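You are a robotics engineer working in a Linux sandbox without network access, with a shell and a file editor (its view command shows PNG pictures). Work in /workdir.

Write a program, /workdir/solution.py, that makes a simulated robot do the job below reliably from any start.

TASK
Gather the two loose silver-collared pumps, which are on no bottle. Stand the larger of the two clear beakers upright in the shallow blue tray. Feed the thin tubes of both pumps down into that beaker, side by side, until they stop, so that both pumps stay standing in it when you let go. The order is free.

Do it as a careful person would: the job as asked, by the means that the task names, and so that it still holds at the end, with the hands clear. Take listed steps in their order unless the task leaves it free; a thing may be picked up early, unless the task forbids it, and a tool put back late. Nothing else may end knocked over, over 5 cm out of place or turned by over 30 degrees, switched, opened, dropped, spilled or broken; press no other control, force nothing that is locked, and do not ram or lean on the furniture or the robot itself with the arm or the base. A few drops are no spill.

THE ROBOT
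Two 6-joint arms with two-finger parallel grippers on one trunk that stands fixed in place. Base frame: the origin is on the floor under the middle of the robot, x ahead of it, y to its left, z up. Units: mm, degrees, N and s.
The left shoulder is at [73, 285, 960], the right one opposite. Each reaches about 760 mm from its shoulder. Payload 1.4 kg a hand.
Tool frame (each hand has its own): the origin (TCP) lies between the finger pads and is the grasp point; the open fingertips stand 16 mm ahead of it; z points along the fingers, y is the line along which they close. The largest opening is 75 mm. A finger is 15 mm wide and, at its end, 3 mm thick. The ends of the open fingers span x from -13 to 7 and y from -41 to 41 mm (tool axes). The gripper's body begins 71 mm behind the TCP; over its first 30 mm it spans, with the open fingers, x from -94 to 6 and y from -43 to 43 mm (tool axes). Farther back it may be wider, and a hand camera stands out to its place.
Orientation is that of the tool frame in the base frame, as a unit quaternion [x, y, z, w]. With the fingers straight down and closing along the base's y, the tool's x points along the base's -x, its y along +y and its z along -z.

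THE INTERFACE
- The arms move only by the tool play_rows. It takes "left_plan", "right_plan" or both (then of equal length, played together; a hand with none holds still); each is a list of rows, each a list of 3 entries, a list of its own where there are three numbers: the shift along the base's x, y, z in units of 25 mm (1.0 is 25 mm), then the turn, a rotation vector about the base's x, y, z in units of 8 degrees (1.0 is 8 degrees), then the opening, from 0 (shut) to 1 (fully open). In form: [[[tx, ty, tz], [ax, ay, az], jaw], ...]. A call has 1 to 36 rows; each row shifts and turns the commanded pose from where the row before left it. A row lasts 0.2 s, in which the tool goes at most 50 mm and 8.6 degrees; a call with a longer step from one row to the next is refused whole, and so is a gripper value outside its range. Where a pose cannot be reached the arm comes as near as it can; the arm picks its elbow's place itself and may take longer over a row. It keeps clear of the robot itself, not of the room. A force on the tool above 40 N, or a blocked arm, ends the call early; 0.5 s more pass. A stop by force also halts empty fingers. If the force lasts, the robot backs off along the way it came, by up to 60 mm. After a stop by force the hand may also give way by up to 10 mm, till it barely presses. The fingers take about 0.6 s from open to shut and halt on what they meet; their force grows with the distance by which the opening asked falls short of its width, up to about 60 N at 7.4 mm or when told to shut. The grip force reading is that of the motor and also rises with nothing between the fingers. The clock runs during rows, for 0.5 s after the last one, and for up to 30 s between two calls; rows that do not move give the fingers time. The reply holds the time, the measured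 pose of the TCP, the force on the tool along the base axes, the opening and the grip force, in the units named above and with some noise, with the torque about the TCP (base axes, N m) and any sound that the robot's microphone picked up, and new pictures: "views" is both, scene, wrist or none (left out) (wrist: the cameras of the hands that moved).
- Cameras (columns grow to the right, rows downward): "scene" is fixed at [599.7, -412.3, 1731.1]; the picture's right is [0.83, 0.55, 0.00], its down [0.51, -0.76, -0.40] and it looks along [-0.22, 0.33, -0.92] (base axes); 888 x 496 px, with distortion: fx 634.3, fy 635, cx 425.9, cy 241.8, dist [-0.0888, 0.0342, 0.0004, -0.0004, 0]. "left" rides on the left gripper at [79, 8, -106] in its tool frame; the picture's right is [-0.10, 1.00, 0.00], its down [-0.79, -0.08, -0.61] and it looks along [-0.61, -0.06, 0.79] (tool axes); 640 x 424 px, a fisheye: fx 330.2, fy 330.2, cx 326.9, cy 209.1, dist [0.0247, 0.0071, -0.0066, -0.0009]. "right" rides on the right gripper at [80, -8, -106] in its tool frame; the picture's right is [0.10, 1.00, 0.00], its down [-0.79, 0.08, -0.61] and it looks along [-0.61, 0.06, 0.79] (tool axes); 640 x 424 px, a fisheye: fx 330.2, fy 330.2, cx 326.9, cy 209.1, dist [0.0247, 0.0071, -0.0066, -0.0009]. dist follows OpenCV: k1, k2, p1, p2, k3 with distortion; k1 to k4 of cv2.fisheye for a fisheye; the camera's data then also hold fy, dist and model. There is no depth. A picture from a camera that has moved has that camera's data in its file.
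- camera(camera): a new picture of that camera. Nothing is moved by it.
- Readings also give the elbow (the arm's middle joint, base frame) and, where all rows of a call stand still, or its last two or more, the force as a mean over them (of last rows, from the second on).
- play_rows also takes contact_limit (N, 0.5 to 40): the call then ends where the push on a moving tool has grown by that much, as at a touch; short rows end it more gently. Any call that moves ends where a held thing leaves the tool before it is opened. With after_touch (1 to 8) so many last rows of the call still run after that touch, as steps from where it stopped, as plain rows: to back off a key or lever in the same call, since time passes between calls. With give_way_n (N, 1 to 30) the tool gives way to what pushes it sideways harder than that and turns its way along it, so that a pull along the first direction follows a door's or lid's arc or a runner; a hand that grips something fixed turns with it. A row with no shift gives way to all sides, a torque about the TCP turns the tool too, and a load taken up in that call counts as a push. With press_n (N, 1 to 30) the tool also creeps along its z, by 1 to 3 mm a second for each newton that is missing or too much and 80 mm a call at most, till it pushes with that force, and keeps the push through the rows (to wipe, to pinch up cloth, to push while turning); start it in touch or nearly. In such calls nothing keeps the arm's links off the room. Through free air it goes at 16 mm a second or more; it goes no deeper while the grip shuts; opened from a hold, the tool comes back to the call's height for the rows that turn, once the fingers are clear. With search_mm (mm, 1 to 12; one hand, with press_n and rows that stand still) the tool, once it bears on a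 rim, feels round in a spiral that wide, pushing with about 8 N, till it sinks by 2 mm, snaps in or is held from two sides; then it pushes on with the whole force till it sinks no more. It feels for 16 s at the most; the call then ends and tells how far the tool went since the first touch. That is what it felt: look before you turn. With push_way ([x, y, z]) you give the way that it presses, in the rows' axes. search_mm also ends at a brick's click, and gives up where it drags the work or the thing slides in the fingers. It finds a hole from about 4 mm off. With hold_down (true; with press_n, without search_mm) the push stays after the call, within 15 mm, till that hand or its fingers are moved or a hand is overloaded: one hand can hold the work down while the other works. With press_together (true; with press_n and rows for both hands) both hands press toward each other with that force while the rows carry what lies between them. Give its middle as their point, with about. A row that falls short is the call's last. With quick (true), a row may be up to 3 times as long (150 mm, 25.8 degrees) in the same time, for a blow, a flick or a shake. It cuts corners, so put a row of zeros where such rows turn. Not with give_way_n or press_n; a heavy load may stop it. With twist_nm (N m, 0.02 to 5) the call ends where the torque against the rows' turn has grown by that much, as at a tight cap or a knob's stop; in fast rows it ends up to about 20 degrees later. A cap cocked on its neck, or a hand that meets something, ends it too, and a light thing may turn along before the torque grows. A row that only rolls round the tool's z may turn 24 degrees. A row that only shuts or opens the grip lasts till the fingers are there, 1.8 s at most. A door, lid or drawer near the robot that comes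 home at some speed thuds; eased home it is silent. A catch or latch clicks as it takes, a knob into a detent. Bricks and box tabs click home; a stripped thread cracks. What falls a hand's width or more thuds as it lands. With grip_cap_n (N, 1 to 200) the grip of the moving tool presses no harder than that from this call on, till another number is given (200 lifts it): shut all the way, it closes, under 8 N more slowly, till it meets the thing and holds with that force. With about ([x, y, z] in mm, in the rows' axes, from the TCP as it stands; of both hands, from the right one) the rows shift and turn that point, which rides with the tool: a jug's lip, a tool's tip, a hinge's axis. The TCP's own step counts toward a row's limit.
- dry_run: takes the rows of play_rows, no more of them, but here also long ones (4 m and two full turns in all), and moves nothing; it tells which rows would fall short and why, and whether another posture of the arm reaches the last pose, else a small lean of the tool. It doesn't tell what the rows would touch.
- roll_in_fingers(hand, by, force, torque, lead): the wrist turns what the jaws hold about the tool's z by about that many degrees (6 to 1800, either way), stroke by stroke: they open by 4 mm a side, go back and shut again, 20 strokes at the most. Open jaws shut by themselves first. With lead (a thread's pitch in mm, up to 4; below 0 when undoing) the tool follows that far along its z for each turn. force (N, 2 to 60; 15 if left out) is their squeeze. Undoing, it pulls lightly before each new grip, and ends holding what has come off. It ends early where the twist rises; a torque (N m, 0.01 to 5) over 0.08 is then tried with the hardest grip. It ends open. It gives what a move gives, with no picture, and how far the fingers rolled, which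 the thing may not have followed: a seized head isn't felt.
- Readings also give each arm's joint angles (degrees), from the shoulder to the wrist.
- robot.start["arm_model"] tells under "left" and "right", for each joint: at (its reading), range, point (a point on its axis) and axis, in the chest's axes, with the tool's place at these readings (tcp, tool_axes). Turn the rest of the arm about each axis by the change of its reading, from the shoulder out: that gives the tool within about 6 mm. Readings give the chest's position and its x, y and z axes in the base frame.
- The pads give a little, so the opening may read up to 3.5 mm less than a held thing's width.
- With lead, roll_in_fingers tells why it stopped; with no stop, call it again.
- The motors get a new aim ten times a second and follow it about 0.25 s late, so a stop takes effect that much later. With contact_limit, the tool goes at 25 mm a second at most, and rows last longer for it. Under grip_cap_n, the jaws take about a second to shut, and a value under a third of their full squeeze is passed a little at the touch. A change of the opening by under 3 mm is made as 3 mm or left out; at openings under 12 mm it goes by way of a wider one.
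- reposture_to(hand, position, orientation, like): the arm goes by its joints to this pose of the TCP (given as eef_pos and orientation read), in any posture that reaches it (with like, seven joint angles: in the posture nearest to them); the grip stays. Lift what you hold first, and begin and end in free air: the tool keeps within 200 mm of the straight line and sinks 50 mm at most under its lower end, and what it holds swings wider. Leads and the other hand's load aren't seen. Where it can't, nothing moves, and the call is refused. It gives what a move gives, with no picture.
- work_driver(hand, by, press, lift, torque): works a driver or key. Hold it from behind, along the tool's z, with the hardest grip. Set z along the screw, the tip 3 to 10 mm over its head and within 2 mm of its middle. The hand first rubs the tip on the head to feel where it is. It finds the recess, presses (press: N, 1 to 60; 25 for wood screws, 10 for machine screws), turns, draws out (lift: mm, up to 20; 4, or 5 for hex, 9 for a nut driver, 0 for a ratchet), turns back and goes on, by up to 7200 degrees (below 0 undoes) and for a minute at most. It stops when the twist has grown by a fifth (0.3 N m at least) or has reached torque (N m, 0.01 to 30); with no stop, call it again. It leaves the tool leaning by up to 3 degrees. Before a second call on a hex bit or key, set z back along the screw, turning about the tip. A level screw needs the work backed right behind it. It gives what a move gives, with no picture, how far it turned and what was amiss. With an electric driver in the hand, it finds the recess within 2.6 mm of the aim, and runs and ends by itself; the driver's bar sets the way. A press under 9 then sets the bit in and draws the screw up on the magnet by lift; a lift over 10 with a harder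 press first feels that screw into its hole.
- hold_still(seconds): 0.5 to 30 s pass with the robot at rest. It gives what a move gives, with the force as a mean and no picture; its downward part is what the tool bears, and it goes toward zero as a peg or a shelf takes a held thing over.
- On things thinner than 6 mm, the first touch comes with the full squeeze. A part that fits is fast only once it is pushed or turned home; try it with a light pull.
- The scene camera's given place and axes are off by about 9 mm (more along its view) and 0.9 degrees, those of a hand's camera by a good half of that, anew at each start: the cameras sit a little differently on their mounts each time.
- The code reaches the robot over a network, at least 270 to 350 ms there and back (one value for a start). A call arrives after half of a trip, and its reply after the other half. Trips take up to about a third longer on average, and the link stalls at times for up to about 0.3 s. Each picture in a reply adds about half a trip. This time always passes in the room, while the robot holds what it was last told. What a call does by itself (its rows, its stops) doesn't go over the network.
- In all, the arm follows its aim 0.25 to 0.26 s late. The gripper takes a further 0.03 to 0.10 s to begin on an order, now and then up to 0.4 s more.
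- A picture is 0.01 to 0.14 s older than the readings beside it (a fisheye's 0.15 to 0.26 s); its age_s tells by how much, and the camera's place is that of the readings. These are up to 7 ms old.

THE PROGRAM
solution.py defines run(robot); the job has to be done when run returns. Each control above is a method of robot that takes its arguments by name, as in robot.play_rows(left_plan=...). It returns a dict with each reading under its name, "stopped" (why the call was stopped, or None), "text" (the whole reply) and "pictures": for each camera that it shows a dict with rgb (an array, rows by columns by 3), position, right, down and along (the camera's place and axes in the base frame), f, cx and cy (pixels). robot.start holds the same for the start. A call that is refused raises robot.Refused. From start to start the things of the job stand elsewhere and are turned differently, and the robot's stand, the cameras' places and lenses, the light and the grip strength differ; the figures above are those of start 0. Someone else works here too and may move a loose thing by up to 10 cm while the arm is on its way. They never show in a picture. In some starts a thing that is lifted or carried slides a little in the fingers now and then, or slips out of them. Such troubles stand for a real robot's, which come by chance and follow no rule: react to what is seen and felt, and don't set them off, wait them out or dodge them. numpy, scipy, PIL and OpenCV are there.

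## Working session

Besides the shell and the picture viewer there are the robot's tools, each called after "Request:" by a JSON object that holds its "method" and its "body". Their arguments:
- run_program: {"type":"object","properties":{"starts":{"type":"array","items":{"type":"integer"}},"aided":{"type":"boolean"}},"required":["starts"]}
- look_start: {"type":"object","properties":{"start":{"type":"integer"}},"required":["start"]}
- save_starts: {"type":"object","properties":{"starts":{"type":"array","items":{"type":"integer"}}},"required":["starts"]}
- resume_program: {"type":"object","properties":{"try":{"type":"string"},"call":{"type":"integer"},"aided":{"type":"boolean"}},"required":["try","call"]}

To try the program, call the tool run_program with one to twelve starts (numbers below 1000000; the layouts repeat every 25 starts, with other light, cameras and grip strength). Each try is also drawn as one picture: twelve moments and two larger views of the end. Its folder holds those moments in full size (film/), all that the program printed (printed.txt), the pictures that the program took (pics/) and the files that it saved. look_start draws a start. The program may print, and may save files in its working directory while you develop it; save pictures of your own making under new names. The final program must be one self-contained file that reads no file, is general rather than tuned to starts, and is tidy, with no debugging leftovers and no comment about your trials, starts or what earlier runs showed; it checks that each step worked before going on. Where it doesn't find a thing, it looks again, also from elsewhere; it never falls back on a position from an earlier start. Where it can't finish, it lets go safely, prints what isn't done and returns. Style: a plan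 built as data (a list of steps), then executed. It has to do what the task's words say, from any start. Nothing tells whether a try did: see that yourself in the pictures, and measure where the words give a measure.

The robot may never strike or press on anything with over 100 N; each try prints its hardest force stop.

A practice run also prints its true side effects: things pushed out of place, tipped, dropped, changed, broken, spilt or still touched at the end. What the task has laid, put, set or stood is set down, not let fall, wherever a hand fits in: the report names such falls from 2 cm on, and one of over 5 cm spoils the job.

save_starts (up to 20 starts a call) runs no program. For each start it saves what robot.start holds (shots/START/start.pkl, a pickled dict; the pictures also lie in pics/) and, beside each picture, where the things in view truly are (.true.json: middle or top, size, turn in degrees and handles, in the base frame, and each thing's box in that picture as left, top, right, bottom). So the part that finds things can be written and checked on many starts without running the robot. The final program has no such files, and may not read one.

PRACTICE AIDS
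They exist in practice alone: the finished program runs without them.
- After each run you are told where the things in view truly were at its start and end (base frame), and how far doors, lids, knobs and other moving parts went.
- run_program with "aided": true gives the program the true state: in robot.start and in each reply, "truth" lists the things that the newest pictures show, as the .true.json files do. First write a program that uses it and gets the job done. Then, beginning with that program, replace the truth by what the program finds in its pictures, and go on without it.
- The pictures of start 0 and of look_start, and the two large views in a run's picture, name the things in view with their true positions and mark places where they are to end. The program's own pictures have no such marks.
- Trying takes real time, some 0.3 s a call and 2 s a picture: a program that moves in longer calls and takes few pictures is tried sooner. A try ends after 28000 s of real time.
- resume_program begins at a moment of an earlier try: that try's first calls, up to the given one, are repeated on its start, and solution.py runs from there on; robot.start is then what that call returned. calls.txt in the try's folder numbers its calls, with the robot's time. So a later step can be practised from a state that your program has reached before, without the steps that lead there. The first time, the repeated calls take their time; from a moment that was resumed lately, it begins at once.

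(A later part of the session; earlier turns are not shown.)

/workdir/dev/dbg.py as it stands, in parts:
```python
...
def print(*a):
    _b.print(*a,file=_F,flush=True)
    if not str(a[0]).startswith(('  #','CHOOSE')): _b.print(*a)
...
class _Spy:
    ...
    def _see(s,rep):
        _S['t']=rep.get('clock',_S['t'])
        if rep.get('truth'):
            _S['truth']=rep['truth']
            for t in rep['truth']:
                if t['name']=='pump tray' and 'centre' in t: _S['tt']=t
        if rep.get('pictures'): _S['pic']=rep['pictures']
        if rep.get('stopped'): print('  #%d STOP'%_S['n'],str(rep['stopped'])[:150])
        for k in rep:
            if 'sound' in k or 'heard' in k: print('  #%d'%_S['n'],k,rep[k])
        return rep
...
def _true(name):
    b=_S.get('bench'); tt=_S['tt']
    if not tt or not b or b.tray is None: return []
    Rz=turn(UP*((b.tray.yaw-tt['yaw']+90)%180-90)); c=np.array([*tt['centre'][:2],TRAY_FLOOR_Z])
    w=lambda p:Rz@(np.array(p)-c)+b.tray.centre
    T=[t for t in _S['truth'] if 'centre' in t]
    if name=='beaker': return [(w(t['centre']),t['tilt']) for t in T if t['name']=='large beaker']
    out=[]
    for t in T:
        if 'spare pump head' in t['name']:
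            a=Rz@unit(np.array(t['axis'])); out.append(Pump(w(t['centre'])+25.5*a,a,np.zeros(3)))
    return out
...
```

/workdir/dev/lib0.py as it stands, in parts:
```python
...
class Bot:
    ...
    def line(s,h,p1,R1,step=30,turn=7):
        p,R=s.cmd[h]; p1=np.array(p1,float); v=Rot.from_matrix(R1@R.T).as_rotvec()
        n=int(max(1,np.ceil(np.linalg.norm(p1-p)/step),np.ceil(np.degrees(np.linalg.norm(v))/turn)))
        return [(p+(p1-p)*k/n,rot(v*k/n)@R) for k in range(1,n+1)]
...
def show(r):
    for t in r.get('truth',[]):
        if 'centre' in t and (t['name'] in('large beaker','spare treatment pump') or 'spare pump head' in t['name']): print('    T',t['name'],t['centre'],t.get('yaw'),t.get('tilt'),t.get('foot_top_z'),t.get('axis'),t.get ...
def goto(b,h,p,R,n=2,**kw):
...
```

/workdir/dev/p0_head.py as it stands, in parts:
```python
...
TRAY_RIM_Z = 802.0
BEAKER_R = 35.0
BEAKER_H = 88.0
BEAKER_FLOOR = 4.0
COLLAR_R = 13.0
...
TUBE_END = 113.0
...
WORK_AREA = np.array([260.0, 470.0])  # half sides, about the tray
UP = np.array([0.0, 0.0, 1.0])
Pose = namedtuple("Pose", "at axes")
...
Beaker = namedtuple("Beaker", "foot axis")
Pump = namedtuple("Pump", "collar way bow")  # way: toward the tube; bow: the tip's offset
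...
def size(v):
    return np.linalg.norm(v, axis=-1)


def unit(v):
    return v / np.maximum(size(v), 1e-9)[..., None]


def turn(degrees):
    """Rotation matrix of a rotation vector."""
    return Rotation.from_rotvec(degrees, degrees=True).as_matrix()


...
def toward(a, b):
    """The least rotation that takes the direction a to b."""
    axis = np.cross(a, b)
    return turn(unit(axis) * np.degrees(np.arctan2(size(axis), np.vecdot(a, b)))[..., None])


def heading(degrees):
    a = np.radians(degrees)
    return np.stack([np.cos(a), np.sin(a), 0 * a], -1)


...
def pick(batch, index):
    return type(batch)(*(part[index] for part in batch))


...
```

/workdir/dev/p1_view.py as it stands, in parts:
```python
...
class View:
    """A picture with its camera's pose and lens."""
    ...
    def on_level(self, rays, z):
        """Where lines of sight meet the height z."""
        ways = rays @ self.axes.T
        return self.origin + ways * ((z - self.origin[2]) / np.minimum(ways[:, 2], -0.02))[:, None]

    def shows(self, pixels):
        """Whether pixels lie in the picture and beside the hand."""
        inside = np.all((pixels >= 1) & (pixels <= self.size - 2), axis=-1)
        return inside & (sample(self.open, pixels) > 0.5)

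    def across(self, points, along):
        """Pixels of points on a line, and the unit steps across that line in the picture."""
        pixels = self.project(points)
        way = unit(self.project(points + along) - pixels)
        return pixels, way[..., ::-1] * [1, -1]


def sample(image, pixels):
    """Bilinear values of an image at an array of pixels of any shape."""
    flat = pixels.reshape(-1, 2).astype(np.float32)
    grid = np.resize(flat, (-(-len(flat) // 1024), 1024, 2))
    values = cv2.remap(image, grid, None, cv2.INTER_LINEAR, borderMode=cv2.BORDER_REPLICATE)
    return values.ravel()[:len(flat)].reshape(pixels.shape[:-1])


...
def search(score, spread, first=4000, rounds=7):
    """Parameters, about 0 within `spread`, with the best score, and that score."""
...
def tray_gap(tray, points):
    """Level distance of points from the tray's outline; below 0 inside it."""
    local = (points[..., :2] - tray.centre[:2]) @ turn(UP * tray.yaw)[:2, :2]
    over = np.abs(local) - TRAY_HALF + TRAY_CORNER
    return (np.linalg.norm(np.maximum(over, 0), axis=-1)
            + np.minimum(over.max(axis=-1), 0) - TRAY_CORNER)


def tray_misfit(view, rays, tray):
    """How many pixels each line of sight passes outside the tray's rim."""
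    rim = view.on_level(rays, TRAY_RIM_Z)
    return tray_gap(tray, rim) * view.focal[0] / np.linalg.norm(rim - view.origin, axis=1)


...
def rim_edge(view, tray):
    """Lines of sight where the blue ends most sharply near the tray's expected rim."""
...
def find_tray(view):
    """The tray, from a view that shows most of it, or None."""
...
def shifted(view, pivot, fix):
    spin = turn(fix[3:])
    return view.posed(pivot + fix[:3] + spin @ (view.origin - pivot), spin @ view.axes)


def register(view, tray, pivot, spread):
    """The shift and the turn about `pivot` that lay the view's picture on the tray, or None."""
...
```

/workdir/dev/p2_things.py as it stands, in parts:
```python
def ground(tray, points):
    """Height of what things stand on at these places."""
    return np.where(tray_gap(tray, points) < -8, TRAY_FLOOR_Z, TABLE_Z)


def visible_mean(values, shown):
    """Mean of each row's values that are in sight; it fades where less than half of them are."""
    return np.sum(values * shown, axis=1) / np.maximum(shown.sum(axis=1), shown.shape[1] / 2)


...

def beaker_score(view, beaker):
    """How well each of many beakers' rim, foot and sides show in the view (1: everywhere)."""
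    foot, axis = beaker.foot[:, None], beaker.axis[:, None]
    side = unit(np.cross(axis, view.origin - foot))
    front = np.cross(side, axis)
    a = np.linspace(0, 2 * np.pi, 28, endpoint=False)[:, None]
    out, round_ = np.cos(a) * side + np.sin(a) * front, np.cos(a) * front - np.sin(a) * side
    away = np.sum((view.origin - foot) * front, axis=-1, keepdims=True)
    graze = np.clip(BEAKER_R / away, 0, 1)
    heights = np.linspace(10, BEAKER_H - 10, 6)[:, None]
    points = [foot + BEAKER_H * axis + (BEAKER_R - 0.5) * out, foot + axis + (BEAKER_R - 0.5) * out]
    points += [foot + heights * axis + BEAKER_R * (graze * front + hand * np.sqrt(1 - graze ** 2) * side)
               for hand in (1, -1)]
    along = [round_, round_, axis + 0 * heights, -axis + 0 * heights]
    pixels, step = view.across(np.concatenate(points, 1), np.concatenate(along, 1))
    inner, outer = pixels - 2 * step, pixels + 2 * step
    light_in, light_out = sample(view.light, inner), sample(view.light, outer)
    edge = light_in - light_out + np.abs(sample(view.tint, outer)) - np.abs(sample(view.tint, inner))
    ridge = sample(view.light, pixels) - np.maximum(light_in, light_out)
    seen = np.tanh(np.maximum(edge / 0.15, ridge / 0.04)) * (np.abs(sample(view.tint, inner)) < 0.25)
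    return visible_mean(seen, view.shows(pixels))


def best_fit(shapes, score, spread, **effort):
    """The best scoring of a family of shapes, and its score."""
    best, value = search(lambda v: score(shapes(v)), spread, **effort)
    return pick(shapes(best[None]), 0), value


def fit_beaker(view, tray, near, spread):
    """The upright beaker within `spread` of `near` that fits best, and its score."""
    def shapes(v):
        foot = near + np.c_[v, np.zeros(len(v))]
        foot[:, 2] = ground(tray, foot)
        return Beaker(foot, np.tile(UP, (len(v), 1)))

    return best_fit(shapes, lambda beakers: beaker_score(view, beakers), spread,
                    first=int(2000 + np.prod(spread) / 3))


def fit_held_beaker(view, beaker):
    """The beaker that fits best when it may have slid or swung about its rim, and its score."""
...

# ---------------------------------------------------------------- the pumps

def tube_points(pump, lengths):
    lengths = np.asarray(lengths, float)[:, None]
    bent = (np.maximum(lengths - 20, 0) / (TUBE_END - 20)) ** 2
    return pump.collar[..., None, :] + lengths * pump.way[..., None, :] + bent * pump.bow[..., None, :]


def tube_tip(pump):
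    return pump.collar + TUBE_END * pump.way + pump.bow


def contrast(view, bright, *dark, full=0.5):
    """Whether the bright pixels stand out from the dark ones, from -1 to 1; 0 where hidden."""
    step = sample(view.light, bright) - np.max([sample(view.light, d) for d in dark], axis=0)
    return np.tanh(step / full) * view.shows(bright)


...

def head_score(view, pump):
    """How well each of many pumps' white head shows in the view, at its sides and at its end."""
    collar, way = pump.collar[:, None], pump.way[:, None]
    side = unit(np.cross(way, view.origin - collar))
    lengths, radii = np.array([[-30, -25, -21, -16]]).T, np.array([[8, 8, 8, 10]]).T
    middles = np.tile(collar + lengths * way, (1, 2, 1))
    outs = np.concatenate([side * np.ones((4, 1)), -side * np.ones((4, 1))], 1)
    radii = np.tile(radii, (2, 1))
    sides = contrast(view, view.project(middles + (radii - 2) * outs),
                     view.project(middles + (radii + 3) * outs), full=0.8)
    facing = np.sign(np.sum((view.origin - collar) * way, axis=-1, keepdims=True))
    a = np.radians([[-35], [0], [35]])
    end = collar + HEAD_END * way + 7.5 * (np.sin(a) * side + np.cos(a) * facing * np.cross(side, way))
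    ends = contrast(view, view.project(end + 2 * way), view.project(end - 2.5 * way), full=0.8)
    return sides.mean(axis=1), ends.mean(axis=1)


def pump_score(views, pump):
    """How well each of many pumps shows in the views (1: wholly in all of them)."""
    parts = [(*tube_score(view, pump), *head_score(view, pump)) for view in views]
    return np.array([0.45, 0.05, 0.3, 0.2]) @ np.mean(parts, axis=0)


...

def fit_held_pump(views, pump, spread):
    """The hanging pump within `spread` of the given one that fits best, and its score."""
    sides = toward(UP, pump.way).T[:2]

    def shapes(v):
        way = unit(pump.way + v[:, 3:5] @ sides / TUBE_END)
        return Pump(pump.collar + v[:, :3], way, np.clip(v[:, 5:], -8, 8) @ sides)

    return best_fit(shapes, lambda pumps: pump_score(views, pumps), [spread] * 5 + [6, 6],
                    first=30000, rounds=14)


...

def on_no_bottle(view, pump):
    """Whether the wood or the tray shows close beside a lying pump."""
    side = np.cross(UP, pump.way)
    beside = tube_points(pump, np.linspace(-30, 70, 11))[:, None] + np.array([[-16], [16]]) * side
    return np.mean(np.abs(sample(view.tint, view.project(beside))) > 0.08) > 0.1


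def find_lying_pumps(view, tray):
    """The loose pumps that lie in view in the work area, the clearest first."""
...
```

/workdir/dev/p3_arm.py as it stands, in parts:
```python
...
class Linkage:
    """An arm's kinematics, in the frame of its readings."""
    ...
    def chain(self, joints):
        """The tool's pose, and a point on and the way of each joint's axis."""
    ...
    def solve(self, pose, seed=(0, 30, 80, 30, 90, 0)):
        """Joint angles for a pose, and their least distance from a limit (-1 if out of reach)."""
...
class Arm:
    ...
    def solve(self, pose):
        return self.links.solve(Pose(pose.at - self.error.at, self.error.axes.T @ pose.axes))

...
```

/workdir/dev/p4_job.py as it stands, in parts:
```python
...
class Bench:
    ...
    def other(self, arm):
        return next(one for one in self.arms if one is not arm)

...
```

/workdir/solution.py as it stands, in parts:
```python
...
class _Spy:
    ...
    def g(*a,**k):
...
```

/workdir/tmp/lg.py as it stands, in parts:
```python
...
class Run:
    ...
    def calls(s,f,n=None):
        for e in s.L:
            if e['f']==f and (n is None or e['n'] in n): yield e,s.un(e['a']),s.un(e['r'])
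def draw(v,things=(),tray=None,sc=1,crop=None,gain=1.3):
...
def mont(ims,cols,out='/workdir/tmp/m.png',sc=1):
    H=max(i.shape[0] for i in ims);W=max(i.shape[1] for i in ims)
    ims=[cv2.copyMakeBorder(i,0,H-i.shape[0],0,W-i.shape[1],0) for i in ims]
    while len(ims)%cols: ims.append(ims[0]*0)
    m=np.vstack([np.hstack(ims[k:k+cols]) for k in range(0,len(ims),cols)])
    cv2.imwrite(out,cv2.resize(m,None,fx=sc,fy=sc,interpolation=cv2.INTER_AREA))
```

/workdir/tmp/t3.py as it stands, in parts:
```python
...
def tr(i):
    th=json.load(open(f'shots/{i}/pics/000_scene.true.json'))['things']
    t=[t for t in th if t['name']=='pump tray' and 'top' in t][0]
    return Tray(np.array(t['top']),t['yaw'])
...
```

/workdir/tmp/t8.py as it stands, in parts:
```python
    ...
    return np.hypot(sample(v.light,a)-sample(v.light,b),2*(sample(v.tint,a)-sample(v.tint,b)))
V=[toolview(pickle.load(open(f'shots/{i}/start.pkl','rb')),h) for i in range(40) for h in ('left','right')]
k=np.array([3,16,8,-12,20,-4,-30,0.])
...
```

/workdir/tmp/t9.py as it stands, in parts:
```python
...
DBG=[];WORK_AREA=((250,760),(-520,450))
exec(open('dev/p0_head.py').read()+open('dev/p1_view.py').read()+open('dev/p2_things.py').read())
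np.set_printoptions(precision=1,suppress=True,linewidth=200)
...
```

```bash
cd /workdir; cat > tmp/t14.py <<'E'
exec(open('tmp/lg.py').read())
np.set_printoptions(precision=2)
for d in sys.argv[1:]:
  P,L,M,S=pickle.load(open(d+'/log.pkl','rb'))
  for h in('left','right'):
    K=Linkage(S,h); last=np.zeros(6); acc=np.zeros(6); rev=[[] for _ in range(6)]; same=[[] for _ in range(6)]
    for m in M:
        if m['h']!=h: continue
        at,ax=K.chain(m['q0']+m['lag'])[0]
        for sh,sp in m['rows']: at=at+sh; ax=turn(sp)@ax
        c=K.solve(Pose(at,ax),m['q1'])[0]-m['q0']-m['lag']; g=m['q1']-m['q0']; acc+=c-g
        for j in range(6):
            if abs(g[j])>.25:
                if abs(g).max()<12 and last[j]: (rev if np.sign(g[j])!=last[j] else same)[j].append(acc[j]*np.sign(g[j]))
                last[j]=np.sign(g[j]); acc[j]=0
    print(d[-8:],h,' | '.join('%.2f %.2f %.2f'%tuple(np.percentile(r,[20,50,80])/2) if r else '-' for r in rev),' F max',np.abs([m['F'] for m in M if m['h']==h]).max(0))
E
python3 tmp/t14.py runs/007_start1 runs/007_start2;  cut -c1-150 runs/007_start2/printed.txt | grep -v '^\.\.\.' | grep -E 'Setb|slide|None|held|CHOOSE'
```

```text
7_start1 left 0.13 0.13 0.15 | 0.91 0.91 0.91 | 0.19 0.32 0.45 | 0.06 0.19 0.29 | 0.03 0.14 0.21 | 0.18 0.21 0.25  F max [8.1 3.1 3.6]
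7_start1 right 0.11 0.15 0.18 | 0.50 0.61 0.77 | 0.11 0.37 0.44 | -0.02 0.16 0.30 | 0.10 0.18 0.26 | 0.10 0.27 0.35  F max [6.5 5.4 8. ]
7_start2 left 0.14 0.16 0.19 | - | -0.00 0.29 0.45 | -0.15 0.14 0.31 | 0.12 0.15 0.22 | 0.18 0.22 0.26  F max [7.2 2.6 4.1]
7_start2 right 0.16 0.21 0.25 | 0.42 0.63 0.80 | 0.15 0.33 0.46 | 0.04 0.18 0.27 | 0.18 0.24 0.29 | 0.10 0.19 0.23  F max [8.9 6.8 3.8]
CHOOSE take the beaker right {'side': -1, 'yaw': 30, 'pitch': 30, 'swing': 0} 0.5s
  #15 slide right calls 5 miss [-2.5 -1.7 -1.7] ok True w 40.0
  #18 t45 fit_held_beaker 0.55 foot [ 542.1 -237.7  823.9] err [ 3.5 -1.2  2.7] tilt 5/2 (0.2s)
  #21 t53 fit_held_beaker 0.54 foot [522.2  25.8 826.8] err [ 0.3 -0.5  1.8] tilt 3/6 (0.3s)
  #27 t64 fit_held_beaker 0.58 foot [529.8  16.3 794.9] err [ 1.9 -0.7  0.9] tilt 2/5 (0.3s)
  #32 slide right calls 5 miss [ 2.8 -0.1  2.8] ok True w 5.8
CHOOSE take a pump left {'pitch': 0, 'which': 1} 1.7s
  #47 slide left calls 1 miss [ 0.6 -0.3  1. ] ok True w 49.9
CHOOSE feed the tube in left {'yaw': -45, 'lean': 24} 0.2s
  #55 t145 fit_held_pump 0.49 collar [ 559.1  -14.2 1013.2] brg 141 el -63 bow 3 err [-1.1 -3.2  3.1] way [-5.1 -2.1  1.2] (0.7s)
  #62 t161 fit_held_pump 0.43 collar [549.9  -3.9 930.5] brg 127 el -65 bow 4 err [-1.8 -4.2  1.8] way [0.  1.4 0.5] (0.8s)
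  #67 slide left calls 5 miss [0.8 0.  1.7] ok True w 26.2
  #72 t181 fit_held_pump 0.56 collar [547.1   6.8 892.5] brg 141 el -65 bow 5 err [-1.  -0.8  0.8] way [-6.8 -3.1  1.3] (0.8s)
  #74 slide left calls 2 miss [ 0.2 -0.6  1.3] ok True w 26.2
CHOOSE turn the pump round right {'pitch': 0, 'x': -30, 'y': -180, 'way': 270} 1.8s
  #97 slide right calls 2 miss [-0.6  0.7 -0.5] ok True w 49.9
  #102 t265 register None (0.0s)
  #103 slide right calls 1 miss [-1.   0.2 -0. ] ok True w 25.9
CHOOSE take a pump right {'pitch': 5, 'which': 0} 1.6s
  #119 slide right calls 2 miss [ 0.1  0.1 -0.9] ok True w 49.9
CHOOSE feed the tube in right {'yaw': 75, 'lean': 19} 0.3s
  #127 t345 fit_held_pump 0.38 collar [ 542.3   60.1 1047. ] brg -92 el -68 bow 5 err [-7.5 11.6  2.1] way [ 3.1 -6.6  2.4] (0.8s)
  #137 t368 fit_held_pump 0.41 collar [560.5  38.5 929.8] brg -113 el -71 bow 4 err [-2.5  2.4  1. ] way [-2.1  0.9 -0. ] (0.8s)
  #138 slide right calls 1 miss [-0.   0.3  0.5] ok True w 26.2
  #143 t381 fit_held_pump 0.42 collar [557.   36.8 897.2] brg -102 el -68 bow 5 err [-2.7  3.   2. ] way [ 0.2 -1.7  0.6] (0.8s)
  #148 slide right calls 5 miss [1.6 1.  3. ] ok True w 26.2
```

```bash
cd /workdir; cat > tmp/t12.py <<'E'
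exec(open('tmp/lg.py').read())
ims=[]
R=Run('runs/007_start1')
for e,a,r in R.calls('fit_beaker',[20]): ims.append(draw(a[0],[r[0]],a[1],sc=3,crop=(r[0].foot+60*UP,600,640),gain=1.6))
for e,a,r in R.calls('fit_held_beaker',[31]): ims.append(draw(a[0],[r[0]],sc=2.5,crop=(r[0].foot+55*UP,640,640),gain=1.6))
mont(ims,2)
E
python3 tmp/t12.py
```

```text
(no output)
```

View /workdir/tmp/m.png

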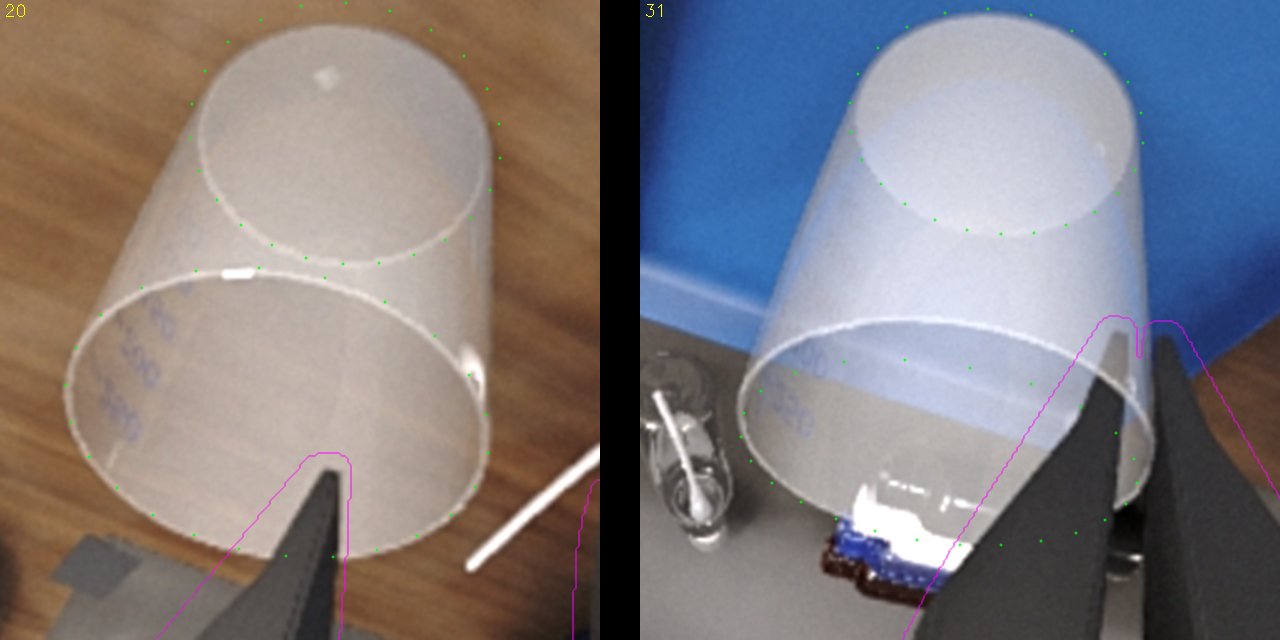

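```bash
cd /workdir; cat > tmp/t15.py <<'E'
exec(open('tmp/lg.py').read())
np.set_printoptions(precision=2)
a=np.linspace(0,360,48,endpoint=False)
for d in ('runs/006_start0','runs/007_start1','runs/007_start2'):
  R=Run(d)
  for e,A,r in R.calls('fit_beaker'):
    v=A[0]
    if not v.fisheye or r[1]<.3: continue
    def ring(x,z):
        P=r[0].foot+np.c_[x[:,:2],0*x[:,0]][:,None]+z*UP+x[:,2,None,None]*heading(a)
        px,st=v.across(P,heading(a+90))
        ri=sample(v.light,px)-np.maximum(sample(v.light,px+2*st),sample(v.light,px-2*st))
        return visible_mean(np.tanh(ri/.06),v.shows(px))
    o=[]
    for z in (88,1):
        x,s=search(lambda x:ring(x+[0,0,33],z),[7,7,4]); o+=[r[0].foot[:2]+x[:2]-e['tb'][0][0][:2],round(x[2]+33,2),round(s,2)]
    print(e['n'],*o)
E
python3 tmp/t15.py
```

```text
7 [-0.45  1.4 ] 34.91 0.79 [2.12 2.03] 31.61 0.68
22 [0.15 1.33] 34.86 0.78 [2.39 1.93] 31.48 0.35
29 [0.49 1.21] 35.0 0.87 [2.   1.82] 31.81 0.4
36 [0.55 1.51] 34.84 0.81 [2.77 1.92] 31.55 0.44
43 [0.02 1.28] 34.91 0.84 [2.32 1.85] 31.61 0.41
50 [0.22 1.34] 34.87 0.79 [2.55 2.18] 31.44 0.39
57 [0.12 1.6 ] 34.91 0.86 [2.06 2.33] 31.69 0.36
64 [0.34 1.4 ] 34.78 0.83 [2.42 2.03] 31.61 0.47
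72 [0.28 1.19] 34.99 0.87 [2.17 1.51] 31.72 0.43
79 [0.09 1.47] 34.85 0.84 [2.25 1.65] 31.64 0.5
82 [-0.13  1.44] 34.87 0.87 [2.18 1.94] 31.55 0.44
7 [-1.37  1.45] 34.73 0.63 [1.9  2.83] 31.07 0.21
18 [-1.61  2.36] 34.35 0.63 [1.91 4.  ] 31.06 0.28
20 [-1.61  2.31] 34.29 0.66 [1.45 3.5 ] 31.37 0.33
7 [-1.92  1.25] 34.59 0.54 [1.71 2.56] 31.38 0.36
9 [-0.18  1.36] 35.09 0.66 [1.68 2.04] 31.84 0.37
```

```bash
cd /workdir; python3 - <<'E'
s=open('dev/p0_head.py').read()
s=s.replace("BEAKER_R = 35.0\n","BEAKER_R = 35.0\nBEAKER_FOOT_R = 31.0\n")
open('dev/p0_head.py','w').write(s)
s=open('dev/p2_things.py').read()
i=s.index("    away = np.sum("); j=s.index("    along = [round_")
s=s[:i]+'''    graze = np.clip(BEAKER_R / np.vecdot(view.origin - foot, front)[..., None], 0, 1)
    heights = np.linspace(10, BEAKER_H - 10, 6)[:, None]
    radii = np.interp(heights, [0, BEAKER_H], [BEAKER_FOOT_R, BEAKER_R])
    points = [foot + BEAKER_H * axis + BEAKER_R * out, foot + BEAKER_FLOOR * axis + BEAKER_FOOT_R * out]
    points += [foot + heights * axis + radii * (graze * front + hand * np.sqrt(1 - graze ** 2) * side)
               for hand in (1, -1)]
'''+s[j:]
i=s.index("def contrast("); j=s.index("def head_score")
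s=s[:i]+'''def contrast(view, bright, *dark, full):
    """Whether the bright pixels stand out from the dark ones, from -1 to 1; 0 where hidden."""
    step = sample(view.light, bright) - np.max([sample(view.light, d) for d in dark], axis=0)
    return np.tanh(step / full) * view.shows(bright)


def tube_score(view, pump):
    """How well each of many pumps' thin white tube shows in the view, and how well its end."""
    points = tube_points(pump, np.r_[np.linspace(26, TUBE_END - 6, 14), TUBE_END + np.arange(-5, 6, 2)])
    pixels, step = view.across(points, pump.way[:, None])
    step *= 1 + 3 * view.focal[0] / size(points - view.origin)[..., None]
    ridge = contrast(view, pixels, pixels + step, pixels - step, full=0.35)
    return (visible_mean(ridge[:, :-5], view.shows(pixels[:, :-5])),
            ridge[:, -6:-3].mean(axis=1) - np.maximum(ridge[:, -3:], 0).mean(axis=1))


'''+s[j:]
i=s.index("def fit_held_pump"); j=s.index("def on_no_bottle")
s=s[:i]+'''def bowed_pumps(collar, tip, bow):
    """Pumps from collars toward tips, with tubes that bow by two amounts across that line."""
    chord = unit(tip - collar)
    bow = np.matvec(toward(-UP, chord)[..., :2], np.clip(bow, -7, 7))
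    return Pump(collar, unit(TUBE_END * chord - bow), bow)


def fit_held_pump(views, pump, spread):
    """The hanging pump within `spread` of the given one whose tube fits best, and its score."""
    def shapes(v):
        collar = pump.collar + v[:, :3]
        return bowed_pumps(collar, tube_tip(pump) + np.c_[v[:, 3:5], v[:, 2]], v[:, 5:])

    def score(pumps):
        tubes = np.mean([tube_score(view, pumps) for view in views], axis=0)
        return np.array([0.75, 0.25]) @ tubes - 0.002 * size(pumps.collar - pump.collar)

    return best_fit(shapes, score, [spread] * 5 + [6, 6], first=40000, rounds=14)


def fit_standing_pump(views, beaker, others):
    """The pump leaning in the beaker, apart from `others`, that fits best, and its score."""
    def shapes(v):
        out = heading(v[:, 0])
        collar, tip = (32 + v[:, 1:2]) * out, (v[:, 2:3] - 19) * out + v[:, 3:4] * np.cross(UP, out)
        tip *= np.minimum(BEAKER_FOOT_R / size(tip), 1)[:, None]
        collar[:, 2] = np.sqrt(TUBE_END ** 2 - size(collar - tip) ** 2)
        floor = beaker.foot + (BEAKER_FLOOR + 1) * UP
        return bowed_pumps(floor + collar, floor + tip, v[:, 4:])

    def score(pumps):
        return pump_score(views, pumps) - sum(size(pumps.collar - other.collar) < 20 for other in others)

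    return best_fit(shapes, score, [180, 9, 12, 20, 6, 6], first=30000, rounds=12)


'''+s[j:]
open('dev/p2_things.py','w').write(s)
E
cat > tmp/t16.py <<'E'
exec(open('tmp/lg.py').read())
def err(p,tp):
    if not tp: return ''
    t=min(tp,key=lambda t:size(t[1]-p.collar)); return 'err %s way %s bow %.1f'%(p.collar-t[1],113*(p.way-t[2]),size(p.bow))
for d in sys.argv[2:]:
  R=Run(d); print(d)
  if 'h' in sys.argv[1]:
   for e,a,r in R.calls('fit_held_pump'):
    p,s=fit_held_pump([v for v in a[0] if v.fisheye],a[1],max(a[2],12)); print(' ',e['n'],'%.2f'%s,err(p,e['tp']),'prior',a[1].collar-p.collar,tube_tip(a[1])-tube_tip(p))
  if 's' in sys.argv[1]:
   for e,a,r in R.calls('fit_standing_pump'):
    p,s=fit_standing_pump(*a); print(' st',e['n'],'%.2f'%s,err(p,e['tp']),'r %.0f %.0f'%(size((p.collar-a[1].foot)[:2]),size((tube_tip(p)-a[1].foot)[:2])))
  if 'b' in sys.argv[1]:
   for f in ('fit_beaker','fit_held_beaker'):
    for e,a,r in R.calls(f):
     b,s=globals()[f](*a); print(' ',f[4:8],e['n'],'hand' if a[0].fisheye else '','%.2f'%s,b.foot+44*b.axis-e['tb'][0][0] if e['tb'] else '','%.0f/%s'%(np.degrees(np.arccos(b.axis[2])),e['tb'][0][1]) if e['tb'] and 'held' in f else '',end=';')
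   print()
E
python3 tmp/t16.py hsb runs/006_start0 runs/007_start1 runs/007_start2 | tr -s ' '
```

```text
runs/006_start0
 126 0.91 err [ 1.9 1.6 -1.4] way [-6.9 -4.5 1. ] bow 3.0 prior [ 9.3 -1.5 -6. ] [12.5 3.9 -5.7]
 133 0.64 err [0.3 0.2 1.4] way [-4.8 -1.4 0.9] bow 4.7 prior [-0.3 1.3 -2.7] [ 0.7 1. -3.1]
 139 0.58 err [-1.5 -0.4 1.3] way [ 4.6 2.4 -0.7] bow 8.6 prior [ 1.2 0.4 -0.6] [ 5. 4.6 -1.5]
 st 153 0.61 err [-9.1 -1.1 3.4] way [ 4.1 -1.1 -1.9] bow 2.8 r 23 27
 beak 5 0.82 [1.4 2.1 0. ] ; beak 7 hand 0.66 [0.1 1.6 0. ] ; beak 15 hand 0.15 [67.2 21.4 0. ] ; beak 20 0.81 [1.8 1.5 0. ] ; beak 22 hand 0.64 [0.8 1.5 0. ] ; beak 29 hand 0.54 [0.6 1.2 0. ] ; beak 34 0.81 [1.8 1.5 0. ] ; beak 36 hand 0.68 [1.2 1.7 0. ] ; beak 43 hand 0.60 [0.4 1.4 0. ] ; beak 48 0.81 [1.8 1.5 0. ] ; beak 50 hand 0.64 [0.9 1.6 0. ] ; beak 57 hand 0.55 [0.4 1.4 0. ] ; beak 62 0.81 [1.9 1.5 0. ] ; beak 64 hand 0.71 [1. 1.5 0. ] ; beak 72 hand 0.58 [0.5 1.2 0. ] ; beak 77 0.81 [1.9 1.6 0. ] ; beak 79 hand 0.69 [0.7 1.6 0. ] ; beak 82 hand 0.60 [0.2 1.5 0. ] ; beak 103 0.68 [0.8 0.7 0. ] ; beak 153 0.66 [3.1 0.6 0. ] ; held 91 hand 0.59 [-9.8 0.6 7.9] 6/2; held 94 hand 0.69 [-3.1 -1.6 5.1] 2/2; held 97 hand 0.60 [-4.4 -2.5 15.9] 5/3;
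runs/007_start1
 59 0.91 err [-0.5 -4.3 1.6] way [0.1 2. 0.7] bow 7.1 prior [0.3 3.1 8.5] [-0.4 3.1 8.3]
 69 0.65 err [-0.4 -4.3 3.2] way [3.6 2.9 0.1] bow 8.9 prior [ 0.6 0.4 -3.8] [ 0.3 0.7 -4. ]
 75 0.54 err [-0.2 -3.2 2.4] way [-1.1 2.9 1.4] bow 6.4 prior [ 0.1 1. -1.5] [-0.4 0.4 -1.8]
 135 0.80 err [-3.7 7.3 1.9] way [ 4.4 -7. 0.9] bow 3.7 prior [ 3.3 -8.9 8.9] [-3.8 -1.9 8.3]
 143 0.55 err [-4.7 8. 7.6] way [14.6 -8.1 0.3] bow 6.1 prior [ 7.1 0.1 19.5] [ 1.3 13.1 17.3]
 153 0.53 err [-2.4 2.9 2.7] way [ 4.4 -4.4 0.1] bow 2.8 prior [ 2. -1. 5.9] [-2.2 4.7 5.2]
 st 92 0.63 err [ 62.8 141.1 95.2] way [-155.9 41.3 -95.5] bow 7.5 r 23 31
 st 118 0.63 err [ 36.1 161.5 95.3] way [-44.3 156.7 -94.9] bow 8.8 r 23 30
 st 171 0.72 err [-3.5 49.1 5.7] way [ 10.5 -72.9 -7.2] bow 2.7 r 37 18
 st 171 0.57 err [3.3 1.9 0.9] way [ 5.5 1.3 -1.9] bow 6.8 r 25 31
 beak 5 0.71 [0.1 3.2 0. ] ; beak 7 hand 0.60 [-0.8 1.6 0. ] ; beak 11 hand 0.14 [100.3 0.8 0. ] ; beak 16 0.70 [0.2 3.3 0. ] ; beak 18 hand 0.61 [-0.7 3.1 0. ] ; beak 20 hand 0.55 [-1. 2.7 0. ] ; beak 41 0.65 [1.7 0.3 0. ] ; beak 92 0.60 [ 1.6 -1.2 0. ] ; beak 118 0.60 [1.9 0.3 0. ] ; beak 171 0.56 [ 0.1 -3.7 0. ] ; held 26 hand 0.56 [-3.4 2.3 2.4] 3/3; held 28 hand 0.56 [-8.4 -2.4 3.5] 5/2; held 31 hand 0.63 [-4.5 -2.4 3.4] 4/4;
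runs/007_start2
 55 0.88 err [-1.3 -3.8 0.4] way [-7.6 -1.3 2.5] bow 6.5 prior [0.7 4.3 6.4] [2.5 7. 6.4]
 62 0.67 err [-1. -4. 3.7] way [0.8 1.2 0.2] bow 6.3 prior [ 0.4 1.4 -0.6] [ 0.1 1.6 -0.6]
 72 0.59 err [-1.8 -3.5 3.8] way [0.9 1.7 0.3] bow 5.3 prior [-0.9 -1.5 -2.5] [-0.2 -0.7 -2.5]
 127 0.83 err [-5.4 8. 2. ] way [ 1. -2.8 1. ] bow 6.0 prior [ 13.1 0.5 -12.3] [ 4.9 -0.4 -11.8]
 137 0.67 err [-3.2 5.7 3.7] way [-0.2 -4. 1.4] bow 7.1 prior [-2.5 4.1 -0.5] [-0.2 -0.1 0.6]
 143 0.60 err [-3.2 3.2 2.1] way [ 2.1 -2.9 1. ] bow 7.1 prior [-1.7 0.9 -1.9] [-1.5 1.2 -2.4]
 st 86 0.72 err [ 76.5 143.4 95.2] way [-153.3 45.5 -95. ] bow 8.3 r 25 31
 st 109 0.72 r 25 31
 st 160 0.63 r 25 31
 st 160 0.64 r 25 31
 beak 5 0.72 [1. 1.6 0. ] ; beak 7 hand 0.50 [-1.3 1.9 0. ] ; beak 9 hand 0.48 [-0.3 1.4 0. ] ; beak 38 0.66 [ 1.3 -0.2 0. ] ; beak 86 0.60 [ 0.7 -0.7 0. ] ; beak 109 0.61 [ 0.9 -0.8 0. ] ; beak 160 0.65 [ 0.9 -1. 0. ] ; held 18 hand 0.50 [-2.9 -3.7 5. ] 7/2; held 21 hand 0.51 [-6. -3.4 2.9] 4/6; held 27 hand 0.57 [-6.7 -2.8 1.7] 6/5;
```

```bash
cd /workdir; cat > tmp/t12.py <<'E'
exec(open('tmp/lg.py').read())
ims=[]
for d,n in (('runs/006_start0',[91,97]),('runs/007_start1',[28]),('runs/007_start2',[27])):
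  R=Run(d)
  for e,a,r in R.calls('fit_held_beaker',n):
    b,s=fit_held_beaker(*a); ims.append(draw(a[0],[b],sc=1.5,crop=(b.foot+55*UP,320,400),gain=1.4)); print(s,beaker_score(a[0],pick(a[1],None)),a[1].foot+44*a[1].axis-e['tb'][0][0])
R=Run('runs/007_start1')
for e,a,r in R.calls('register',[132,134]):
    v=shifted(a[0],a[2],r); v.n=e['n']; ims+=[draw(v,[],a[1],sc=4,crop=(a[1].centre+o,320,400),gain=1.6) for o in ([60,90,18],[-110,30,18])]
mont(ims,4)
E
python3 tmp/t12.py
```

```text
0.591214564808628 [0.1] [-5.4 -0.3 -0.5]
0.5975121192212375 [0.3] [5.2 1.  0.3]
0.5617944172450474 [0.3] [-0.  -1.  -0.2]
0.5667474534776475 [0.2] [ 2.1 -2.2  1.7]
```

View /workdir/tmp/m.png

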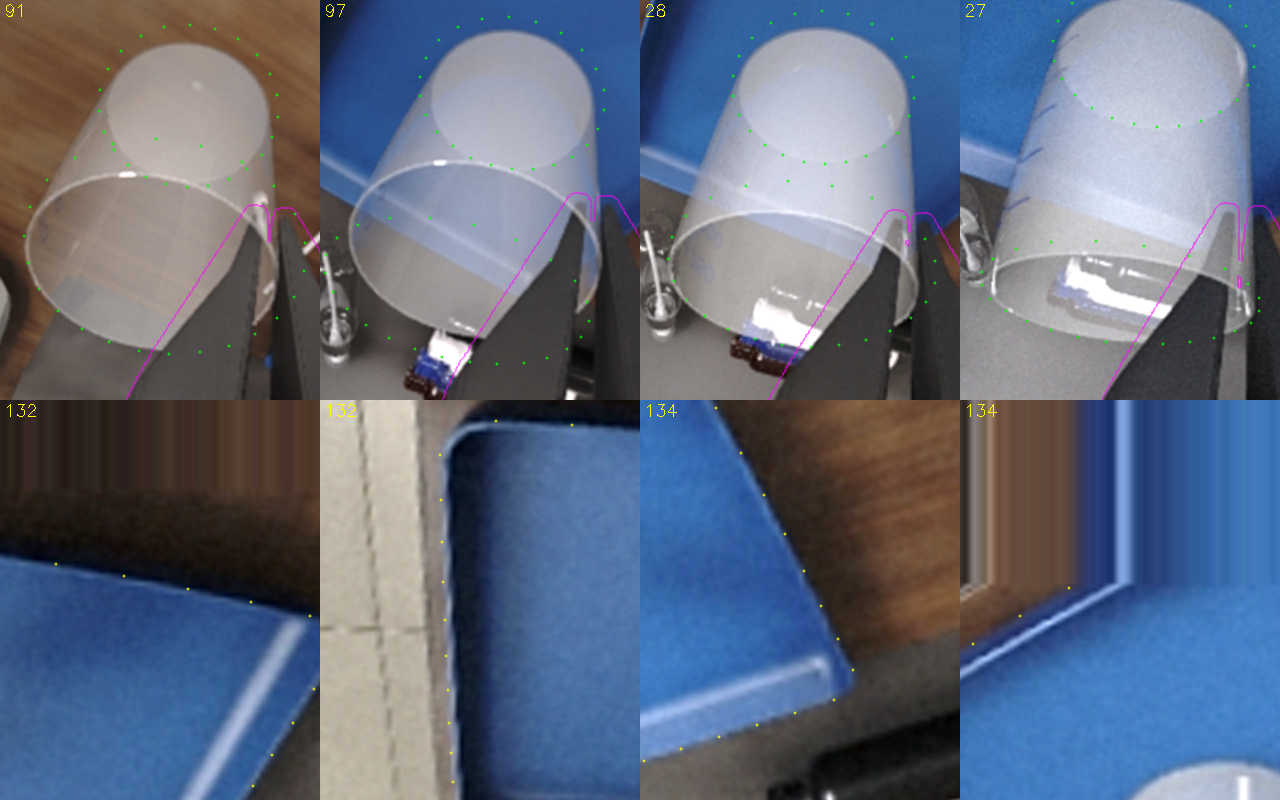

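```bash
cd /workdir; cat > tmp/t17.py <<'E'
exec(open('tmp/lg.py').read())
np.set_printoptions(precision=2)
rows=[]
for d in sys.argv[1:]:
  R=Run(d)
  for e,a,r in R.calls('register'):
    if r is None or not a[0].fisheye: continue
    v=shifted(a[0],a[2],r); T=a[1]; E=rim_edge(v,T); m=tray_misfit(v,E,T); P=v.on_level(E,TRAY_RIM_Z)
    n=unit(np.stack([tray_gap(T,P+dd)-tray_gap(T,P) for dd in np.eye(3)*.1],-1))
    to=v.origin-P; ang=np.degrees(np.arctan2(np.vecdot(to,n),to[:,2]))
    rows+=list(zip(ang,m))
    if e['tb'] and tray_gap(T,e['tb'][0][0])<0 and abs(e['tb'][0][0][2]-828)<1 and v.origin[2]>1050 and size(v.origin-T.centre)<480:
        f=e['tb'][0][0]-44*UP
        b,s=best_fit(lambda x:Beaker(f+x,np.tile(UP,(len(x),1))),lambda b:beaker_score(v,b),[8,8,8],first=8000)
        w=unit(f+44*UP-v.origin); dd=b.foot-f; up=unit(UP-w*w[2])
        print(e['n'],'%.2f'%s,'along %.1f up %.1f side %.1f'%(dd@w,dd@up,dd@np.cross(w,up)),len(E),end=' | ')
  print()
rows=np.array(rows)
for lo in range(-70,70,10):
    k=(rows[:,0]>=lo)&(rows[:,0]<lo+10)
    if k.sum()>10: print(lo,k.sum(),np.percentile(rows[k,1],[10,50,90]))
E
python3 tmp/t17.py runs/006_start0 runs/007_start1 runs/007_start2
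```

```text
123 0.57 along -11.1 up -0.8 side -0.2 182 | 125 0.64 along 3.7 up 0.0 side 0.3 145 | 130 0.60 along -3.1 up 0.1 side 0.2 148 | 132 0.59 along 4.8 up -0.4 side 0.2 177 | 136 0.50 along -2.7 up -0.3 side 0.4 186 | 138 0.50 along 8.0 up -0.3 side 0.4 144 | 145 0.56 along 3.0 up -0.1 side -0.1 145 | 147 0.51 along -11.8 up -0.2 side -0.8 187 | 
56 0.64 along -4.2 up -0.4 side 0.1 132 | 58 0.64 along 0.6 up 1.9 side 2.5 166 | 66 0.65 along -1.2 up 2.0 side 2.8 159 | 68 0.64 along -2.0 up -0.5 side 0.6 135 | 72 0.55 along -11.3 up -0.7 side 2.0 189 | 74 0.59 along -3.6 up 0.7 side 1.5 163 | 84 0.63 along -8.7 up 1.2 side 1.8 152 | 86 0.59 along -12.2 up -0.3 side -0.5 141 | 132 0.71 along -5.1 up -1.5 side -0.3 182 | 134 0.67 along -12.9 up 0.9 side -2.8 151 | 140 0.67 along 1.7 up 1.0 side -3.1 153 | 142 0.65 along -8.9 up -1.1 side -0.1 161 | 150 0.61 along -6.6 up -1.6 side -1.4 176 | 152 0.55 along 5.1 up 0.5 side -3.1 139 | 163 0.55 along 4.1 up 1.7 side -2.6 134 | 165 0.56 along -2.5 up -0.8 side 0.3 165 | 
52 0.59 along 3.4 up -0.8 side 0.2 179 | 54 0.61 along -3.5 up 0.8 side 1.8 147 | 59 0.61 along 2.9 up 1.1 side 2.7 145 | 61 0.59 along -1.4 up -0.7 side -0.0 181 | 69 0.53 along 5.5 up -0.9 side 0.0 166 | 71 0.52 along 9.0 up 0.5 side 2.1 147 | 78 0.57 along -5.6 up 0.1 side 1.9 147 | 80 0.49 along 4.4 up -0.4 side -0.5 178 | 124 0.64 along -9.9 up -1.6 side -1.1 162 | 126 0.67 along -1.8 up 0.1 side -1.7 146 | 134 0.69 along -5.2 up 0.4 side -1.8 130 | 136 0.67 along -11.0 up -1.5 side -0.5 163 | 140 0.63 along -0.3 up -1.2 side -1.0 173 | 142 0.64 along 4.9 up 0.8 side -1.6 135 | 152 0.65 along -8.0 up 0.6 side -2.4 141 | 154 0.57 along -0.7 up -1.6 side 0.8 161 | 
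-70 774 [-0.56  0.    0.57]
-60 1975 [-0.43 -0.    0.44]
-50 1092 [-0.34 -0.    0.34]
-40 1279 [-0.31 -0.    0.31]
-30 436 [-0.27  0.    0.27]
-20 537 [-0.25  0.    0.25]
-10 1300 [-0.24  0.    0.24]
0 953 [-0.25  0.    0.24]
10 657 [-0.25  0.    0.25]
20 597 [-0.28  0.    0.28]
30 1062 [-0.3   0.    0.31]
40 509 [-0.35 -0.    0.36]
50 294 [-0.42 -0.    0.42]
```

```bash
cd /workdir; python3 - <<'E'
s=open('dev/p2_things.py').read()
s=s.replace('''def beaker_score(view, beaker):
    """How well each of many beakers' rim, foot and sides show in the view (1: everywhere)."""''','''def beaker_score(view, beaker, part=slice(None)):
    """How well each of many beakers' rim, foot and sides show in the view (1: everywhere)."""''')
s=s.replace("view.across(np.concatenate(points, 1), np.concatenate(along, 1))","view.across(np.hstack(points[part]), np.hstack(along[part]))")
i=s.index("def fit_beaker"); j=s.index("# ---------------------------------------------------------------- the pumps")
s=s[:i]+'''def fit_beaker(views, tray, near, spread):
    """The upright beaker within `spread` of `near` that fits best, and its score."""
    def shapes(v):
        foot = near + np.c_[v, np.zeros(len(v))]
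        foot[:, 2] = ground(tray, foot)
        return Beaker(foot, np.tile(UP, (len(v), 1)))

    def score(beakers):
        return np.mean([beaker_score(view, beakers) for view in views], axis=0)

    return best_fit(shapes, score, spread, first=int(2000 + np.prod(spread) / 3))


def fit_held_beaker(view, beaker):
    """The beaker that fits best when it may have slid or swung, rim first, and its score."""
    def shapes(v):
        axis = turn(np.c_[v[:, 3:], np.zeros(len(v))]) @ beaker.axis
        return Beaker(beaker.foot + v[:, :3] + BEAKER_H * (beaker.axis - axis), axis)

    for part, spread in ((slice(1), [8, 8, 14, 10, 10]), (slice(None), [1.5, 1.5, 1.5, 8, 8])):
        beaker, score = best_fit(shapes, lambda beakers: beaker_score(view, beakers, part), spread,
                                 first=20000, rounds=10)
    return beaker, score


'''+s[j:]
open('dev/p2_things.py','w').write(s)
E
sed -i "s/b,s=globals()\[f\](\*a);/b,s=globals()[f](*([[a[0]]]+a[1:] if f=='fit_beaker' and not isinstance(a[0],list) else a));/; s/'hand' if a\[0\].fisheye else '',//; s/for f in ('fit_beaker','fit_held_beaker')/for f in ('fit_beaker','fit_held_beaker')['B' in sys.argv[1]:]/" tmp/t16.py
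python3 tmp/t16.py bB runs/006_start0 runs/007_start1 runs/007_start2 | tr -s ' '
cat > tmp/t9.py <<'E'
exec(open('tmp/lg.py').read())
import json
for i in range(0,40):
    s=pickle.load(open(f'shots/{i}/start.pkl','rb')); th=json.load(open(f'shots/{i}/pics/000_scene.true.json'))['things']
    g=lambda n:[t for t in th if t['name']==n and 'centre' in t]
    v=View(s['pictures']['scene']); T=find_tray(v)
    if T is None: print(i,'no tray'); continue
    tt=g('pump tray')[0]; Rz=turn(UP*((tt['yaw']-T.yaw+90)%180-90))
    fix=register(v,T,T.centre,np.repeat([12,.5],3))
    if fix is not None: v=shifted(v,T.centre,fix)
    w=lambda p:(Rz@(p-T.centre)+tt['centre'])[:2]
    b,sc=fit_beaker([v],T,T.centre,WORK_AREA)
    _,s2=best_fit(lambda x:Beaker(np.c_[x+T.centre[:2],780+0*x[:,0]],np.tile(UP,(len(x),1))),lambda B:beaker_score(v,B)-(size(B.foot-b.foot)<50),WORK_AREA,first=42000)
    B=np.array(g('large beaker')[0]['centre'])
    P=[np.array(t['centre'])+[-47*np.sign(-t['yaw']),0,0] for t in g('spare treatment pump')]
    o=''
    for p in find_lying_pumps(v,T):
        e=min([size(w(p.collar)-q[:2]) for q in P]); o+=' %.0f(%.2f)'%(e,pump_score([v],pick(p,None))[0])
    print(i,'B %.0f %.2f %.2f'%(size(w(b.foot)-B[:2]),sc,s2),'P',o,end=' | ')
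E
python3 tmp/t9.py
```

```text
runs/006_start0
 held 91 0.55 [-2.5 1.5 3.5] 2/2; held 94 0.65 [-2.1 -1.4 3.9] 2/2; held 97 0.62 [-1.3 -1.1 2.7] 2/3;
runs/007_start1
 held 26 0.56 [-3.5 2.2 2.4] 3/3; held 28 0.59 [-4.1 -1.6 2.5] 2/2; held 31 0.37 [ 5.3 -2.9 -2.6] 5/4;
runs/007_start2
 held 18 0.30 [12.1 -1.1 -3.1] 5/2; held 21 0.31 [10. -1.5 -2.9] 12/6; held 27 0.35 [4.5 1.2 1.4] 3/5;
0 B 3 0.82 0.48 P  2(0.95) 2(0.81) | 1 B 3 0.70 0.48 P  2(0.93) 1(0.82) | 2 B 2 0.72 0.45 P  2(0.93) 1(0.92) | 3 B 1 0.75 0.44 P  0(0.91) 1(0.89) | 4 B 2 0.69 0.54 P  1(0.90) 2(0.79) | 5 B 2 0.80 0.42 P  2(0.93) 2(0.67) | 6 B 1 0.72 0.38 P  0(0.94) 1(0.91) | 7 B 2 0.69 0.53 P  1(0.91) 0(0.88) | 8 B 1 0.81 0.38 P  1(0.95) 1(0.92) | 9 B 2 0.74 0.43 P  0(0.90) 0(0.89) | 10 B 3 0.75 0.46 P  2(0.92) 2(0.89) | 11 B 0 0.72 0.48 P  0(0.89) 1(0.86) | 12 B 414 0.59 0.56 P  3(0.88) 2(0.82) | 13 B 2 0.77 0.44 P  2(0.94) 1(0.83) | 14 B 3 0.67 0.49 P  1(0.93) | 15 B 1 0.81 0.49 P  1(0.91) 3(0.66) | 16 B 2 0.77 0.60 P  1(0.91) 1(0.85) | 17 B 1 0.77 0.53 P  1(0.94) 2(0.82) | 18 B 1 0.73 0.40 P  0(0.91) 1(0.89) | 19 B 2 0.69 0.46 P  1(0.89) 1(0.88) | 20 no tray
21 B 5 0.63 0.49 P  5(0.92) 4(0.88) | 22 B 4 0.75 0.45 P  3(0.94) 2(0.80) | 23 B 0 0.74 0.54 P  1(0.87) 3(0.79) | 24 B 3 0.71 0.43 P  2(0.90) 1(0.88) | 25 B 1 0.71 0.44 P  1(0.93) 0(0.81) | 26 B 2 0.75 0.62 P  1(0.91) 0(0.77) | 27 B 1 0.56 0.58 P  2(0.90) 1(0.84) | 28 B 1 0.78 0.55 P  1(0.94) 0(0.93) | 29 B 1 0.67 0.40 P  1(0.96) 1(0.88) | 30 B 3 0.63 0.45 P  2(0.96) 2(0.85) | 31 B 1 0.74 0.49 P  1(0.92) 0(0.89) | 32 B 1 0.76 0.40 P  1(0.94) 1(0.89) | 33 B 1 0.70 0.43 P  1(0.93) 1(0.89) | 34 B 2 0.78 0.51 P  1(0.91) 1(0.89) | 35 B 2 0.72 0.40 P  1(0.96) 2(0.91) | 36 B 1 0.75 0.48 P  0(0.92) 1(0.84) | 37 B 1 0.60 0.45 P  3(0.90) 2(0.89) | 38 B 1 0.77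 0.44 P  1(0.91) 1(0.88) | 39 B 419 0.80 0.75 P  0(0.93) 0(0.87) | 
```

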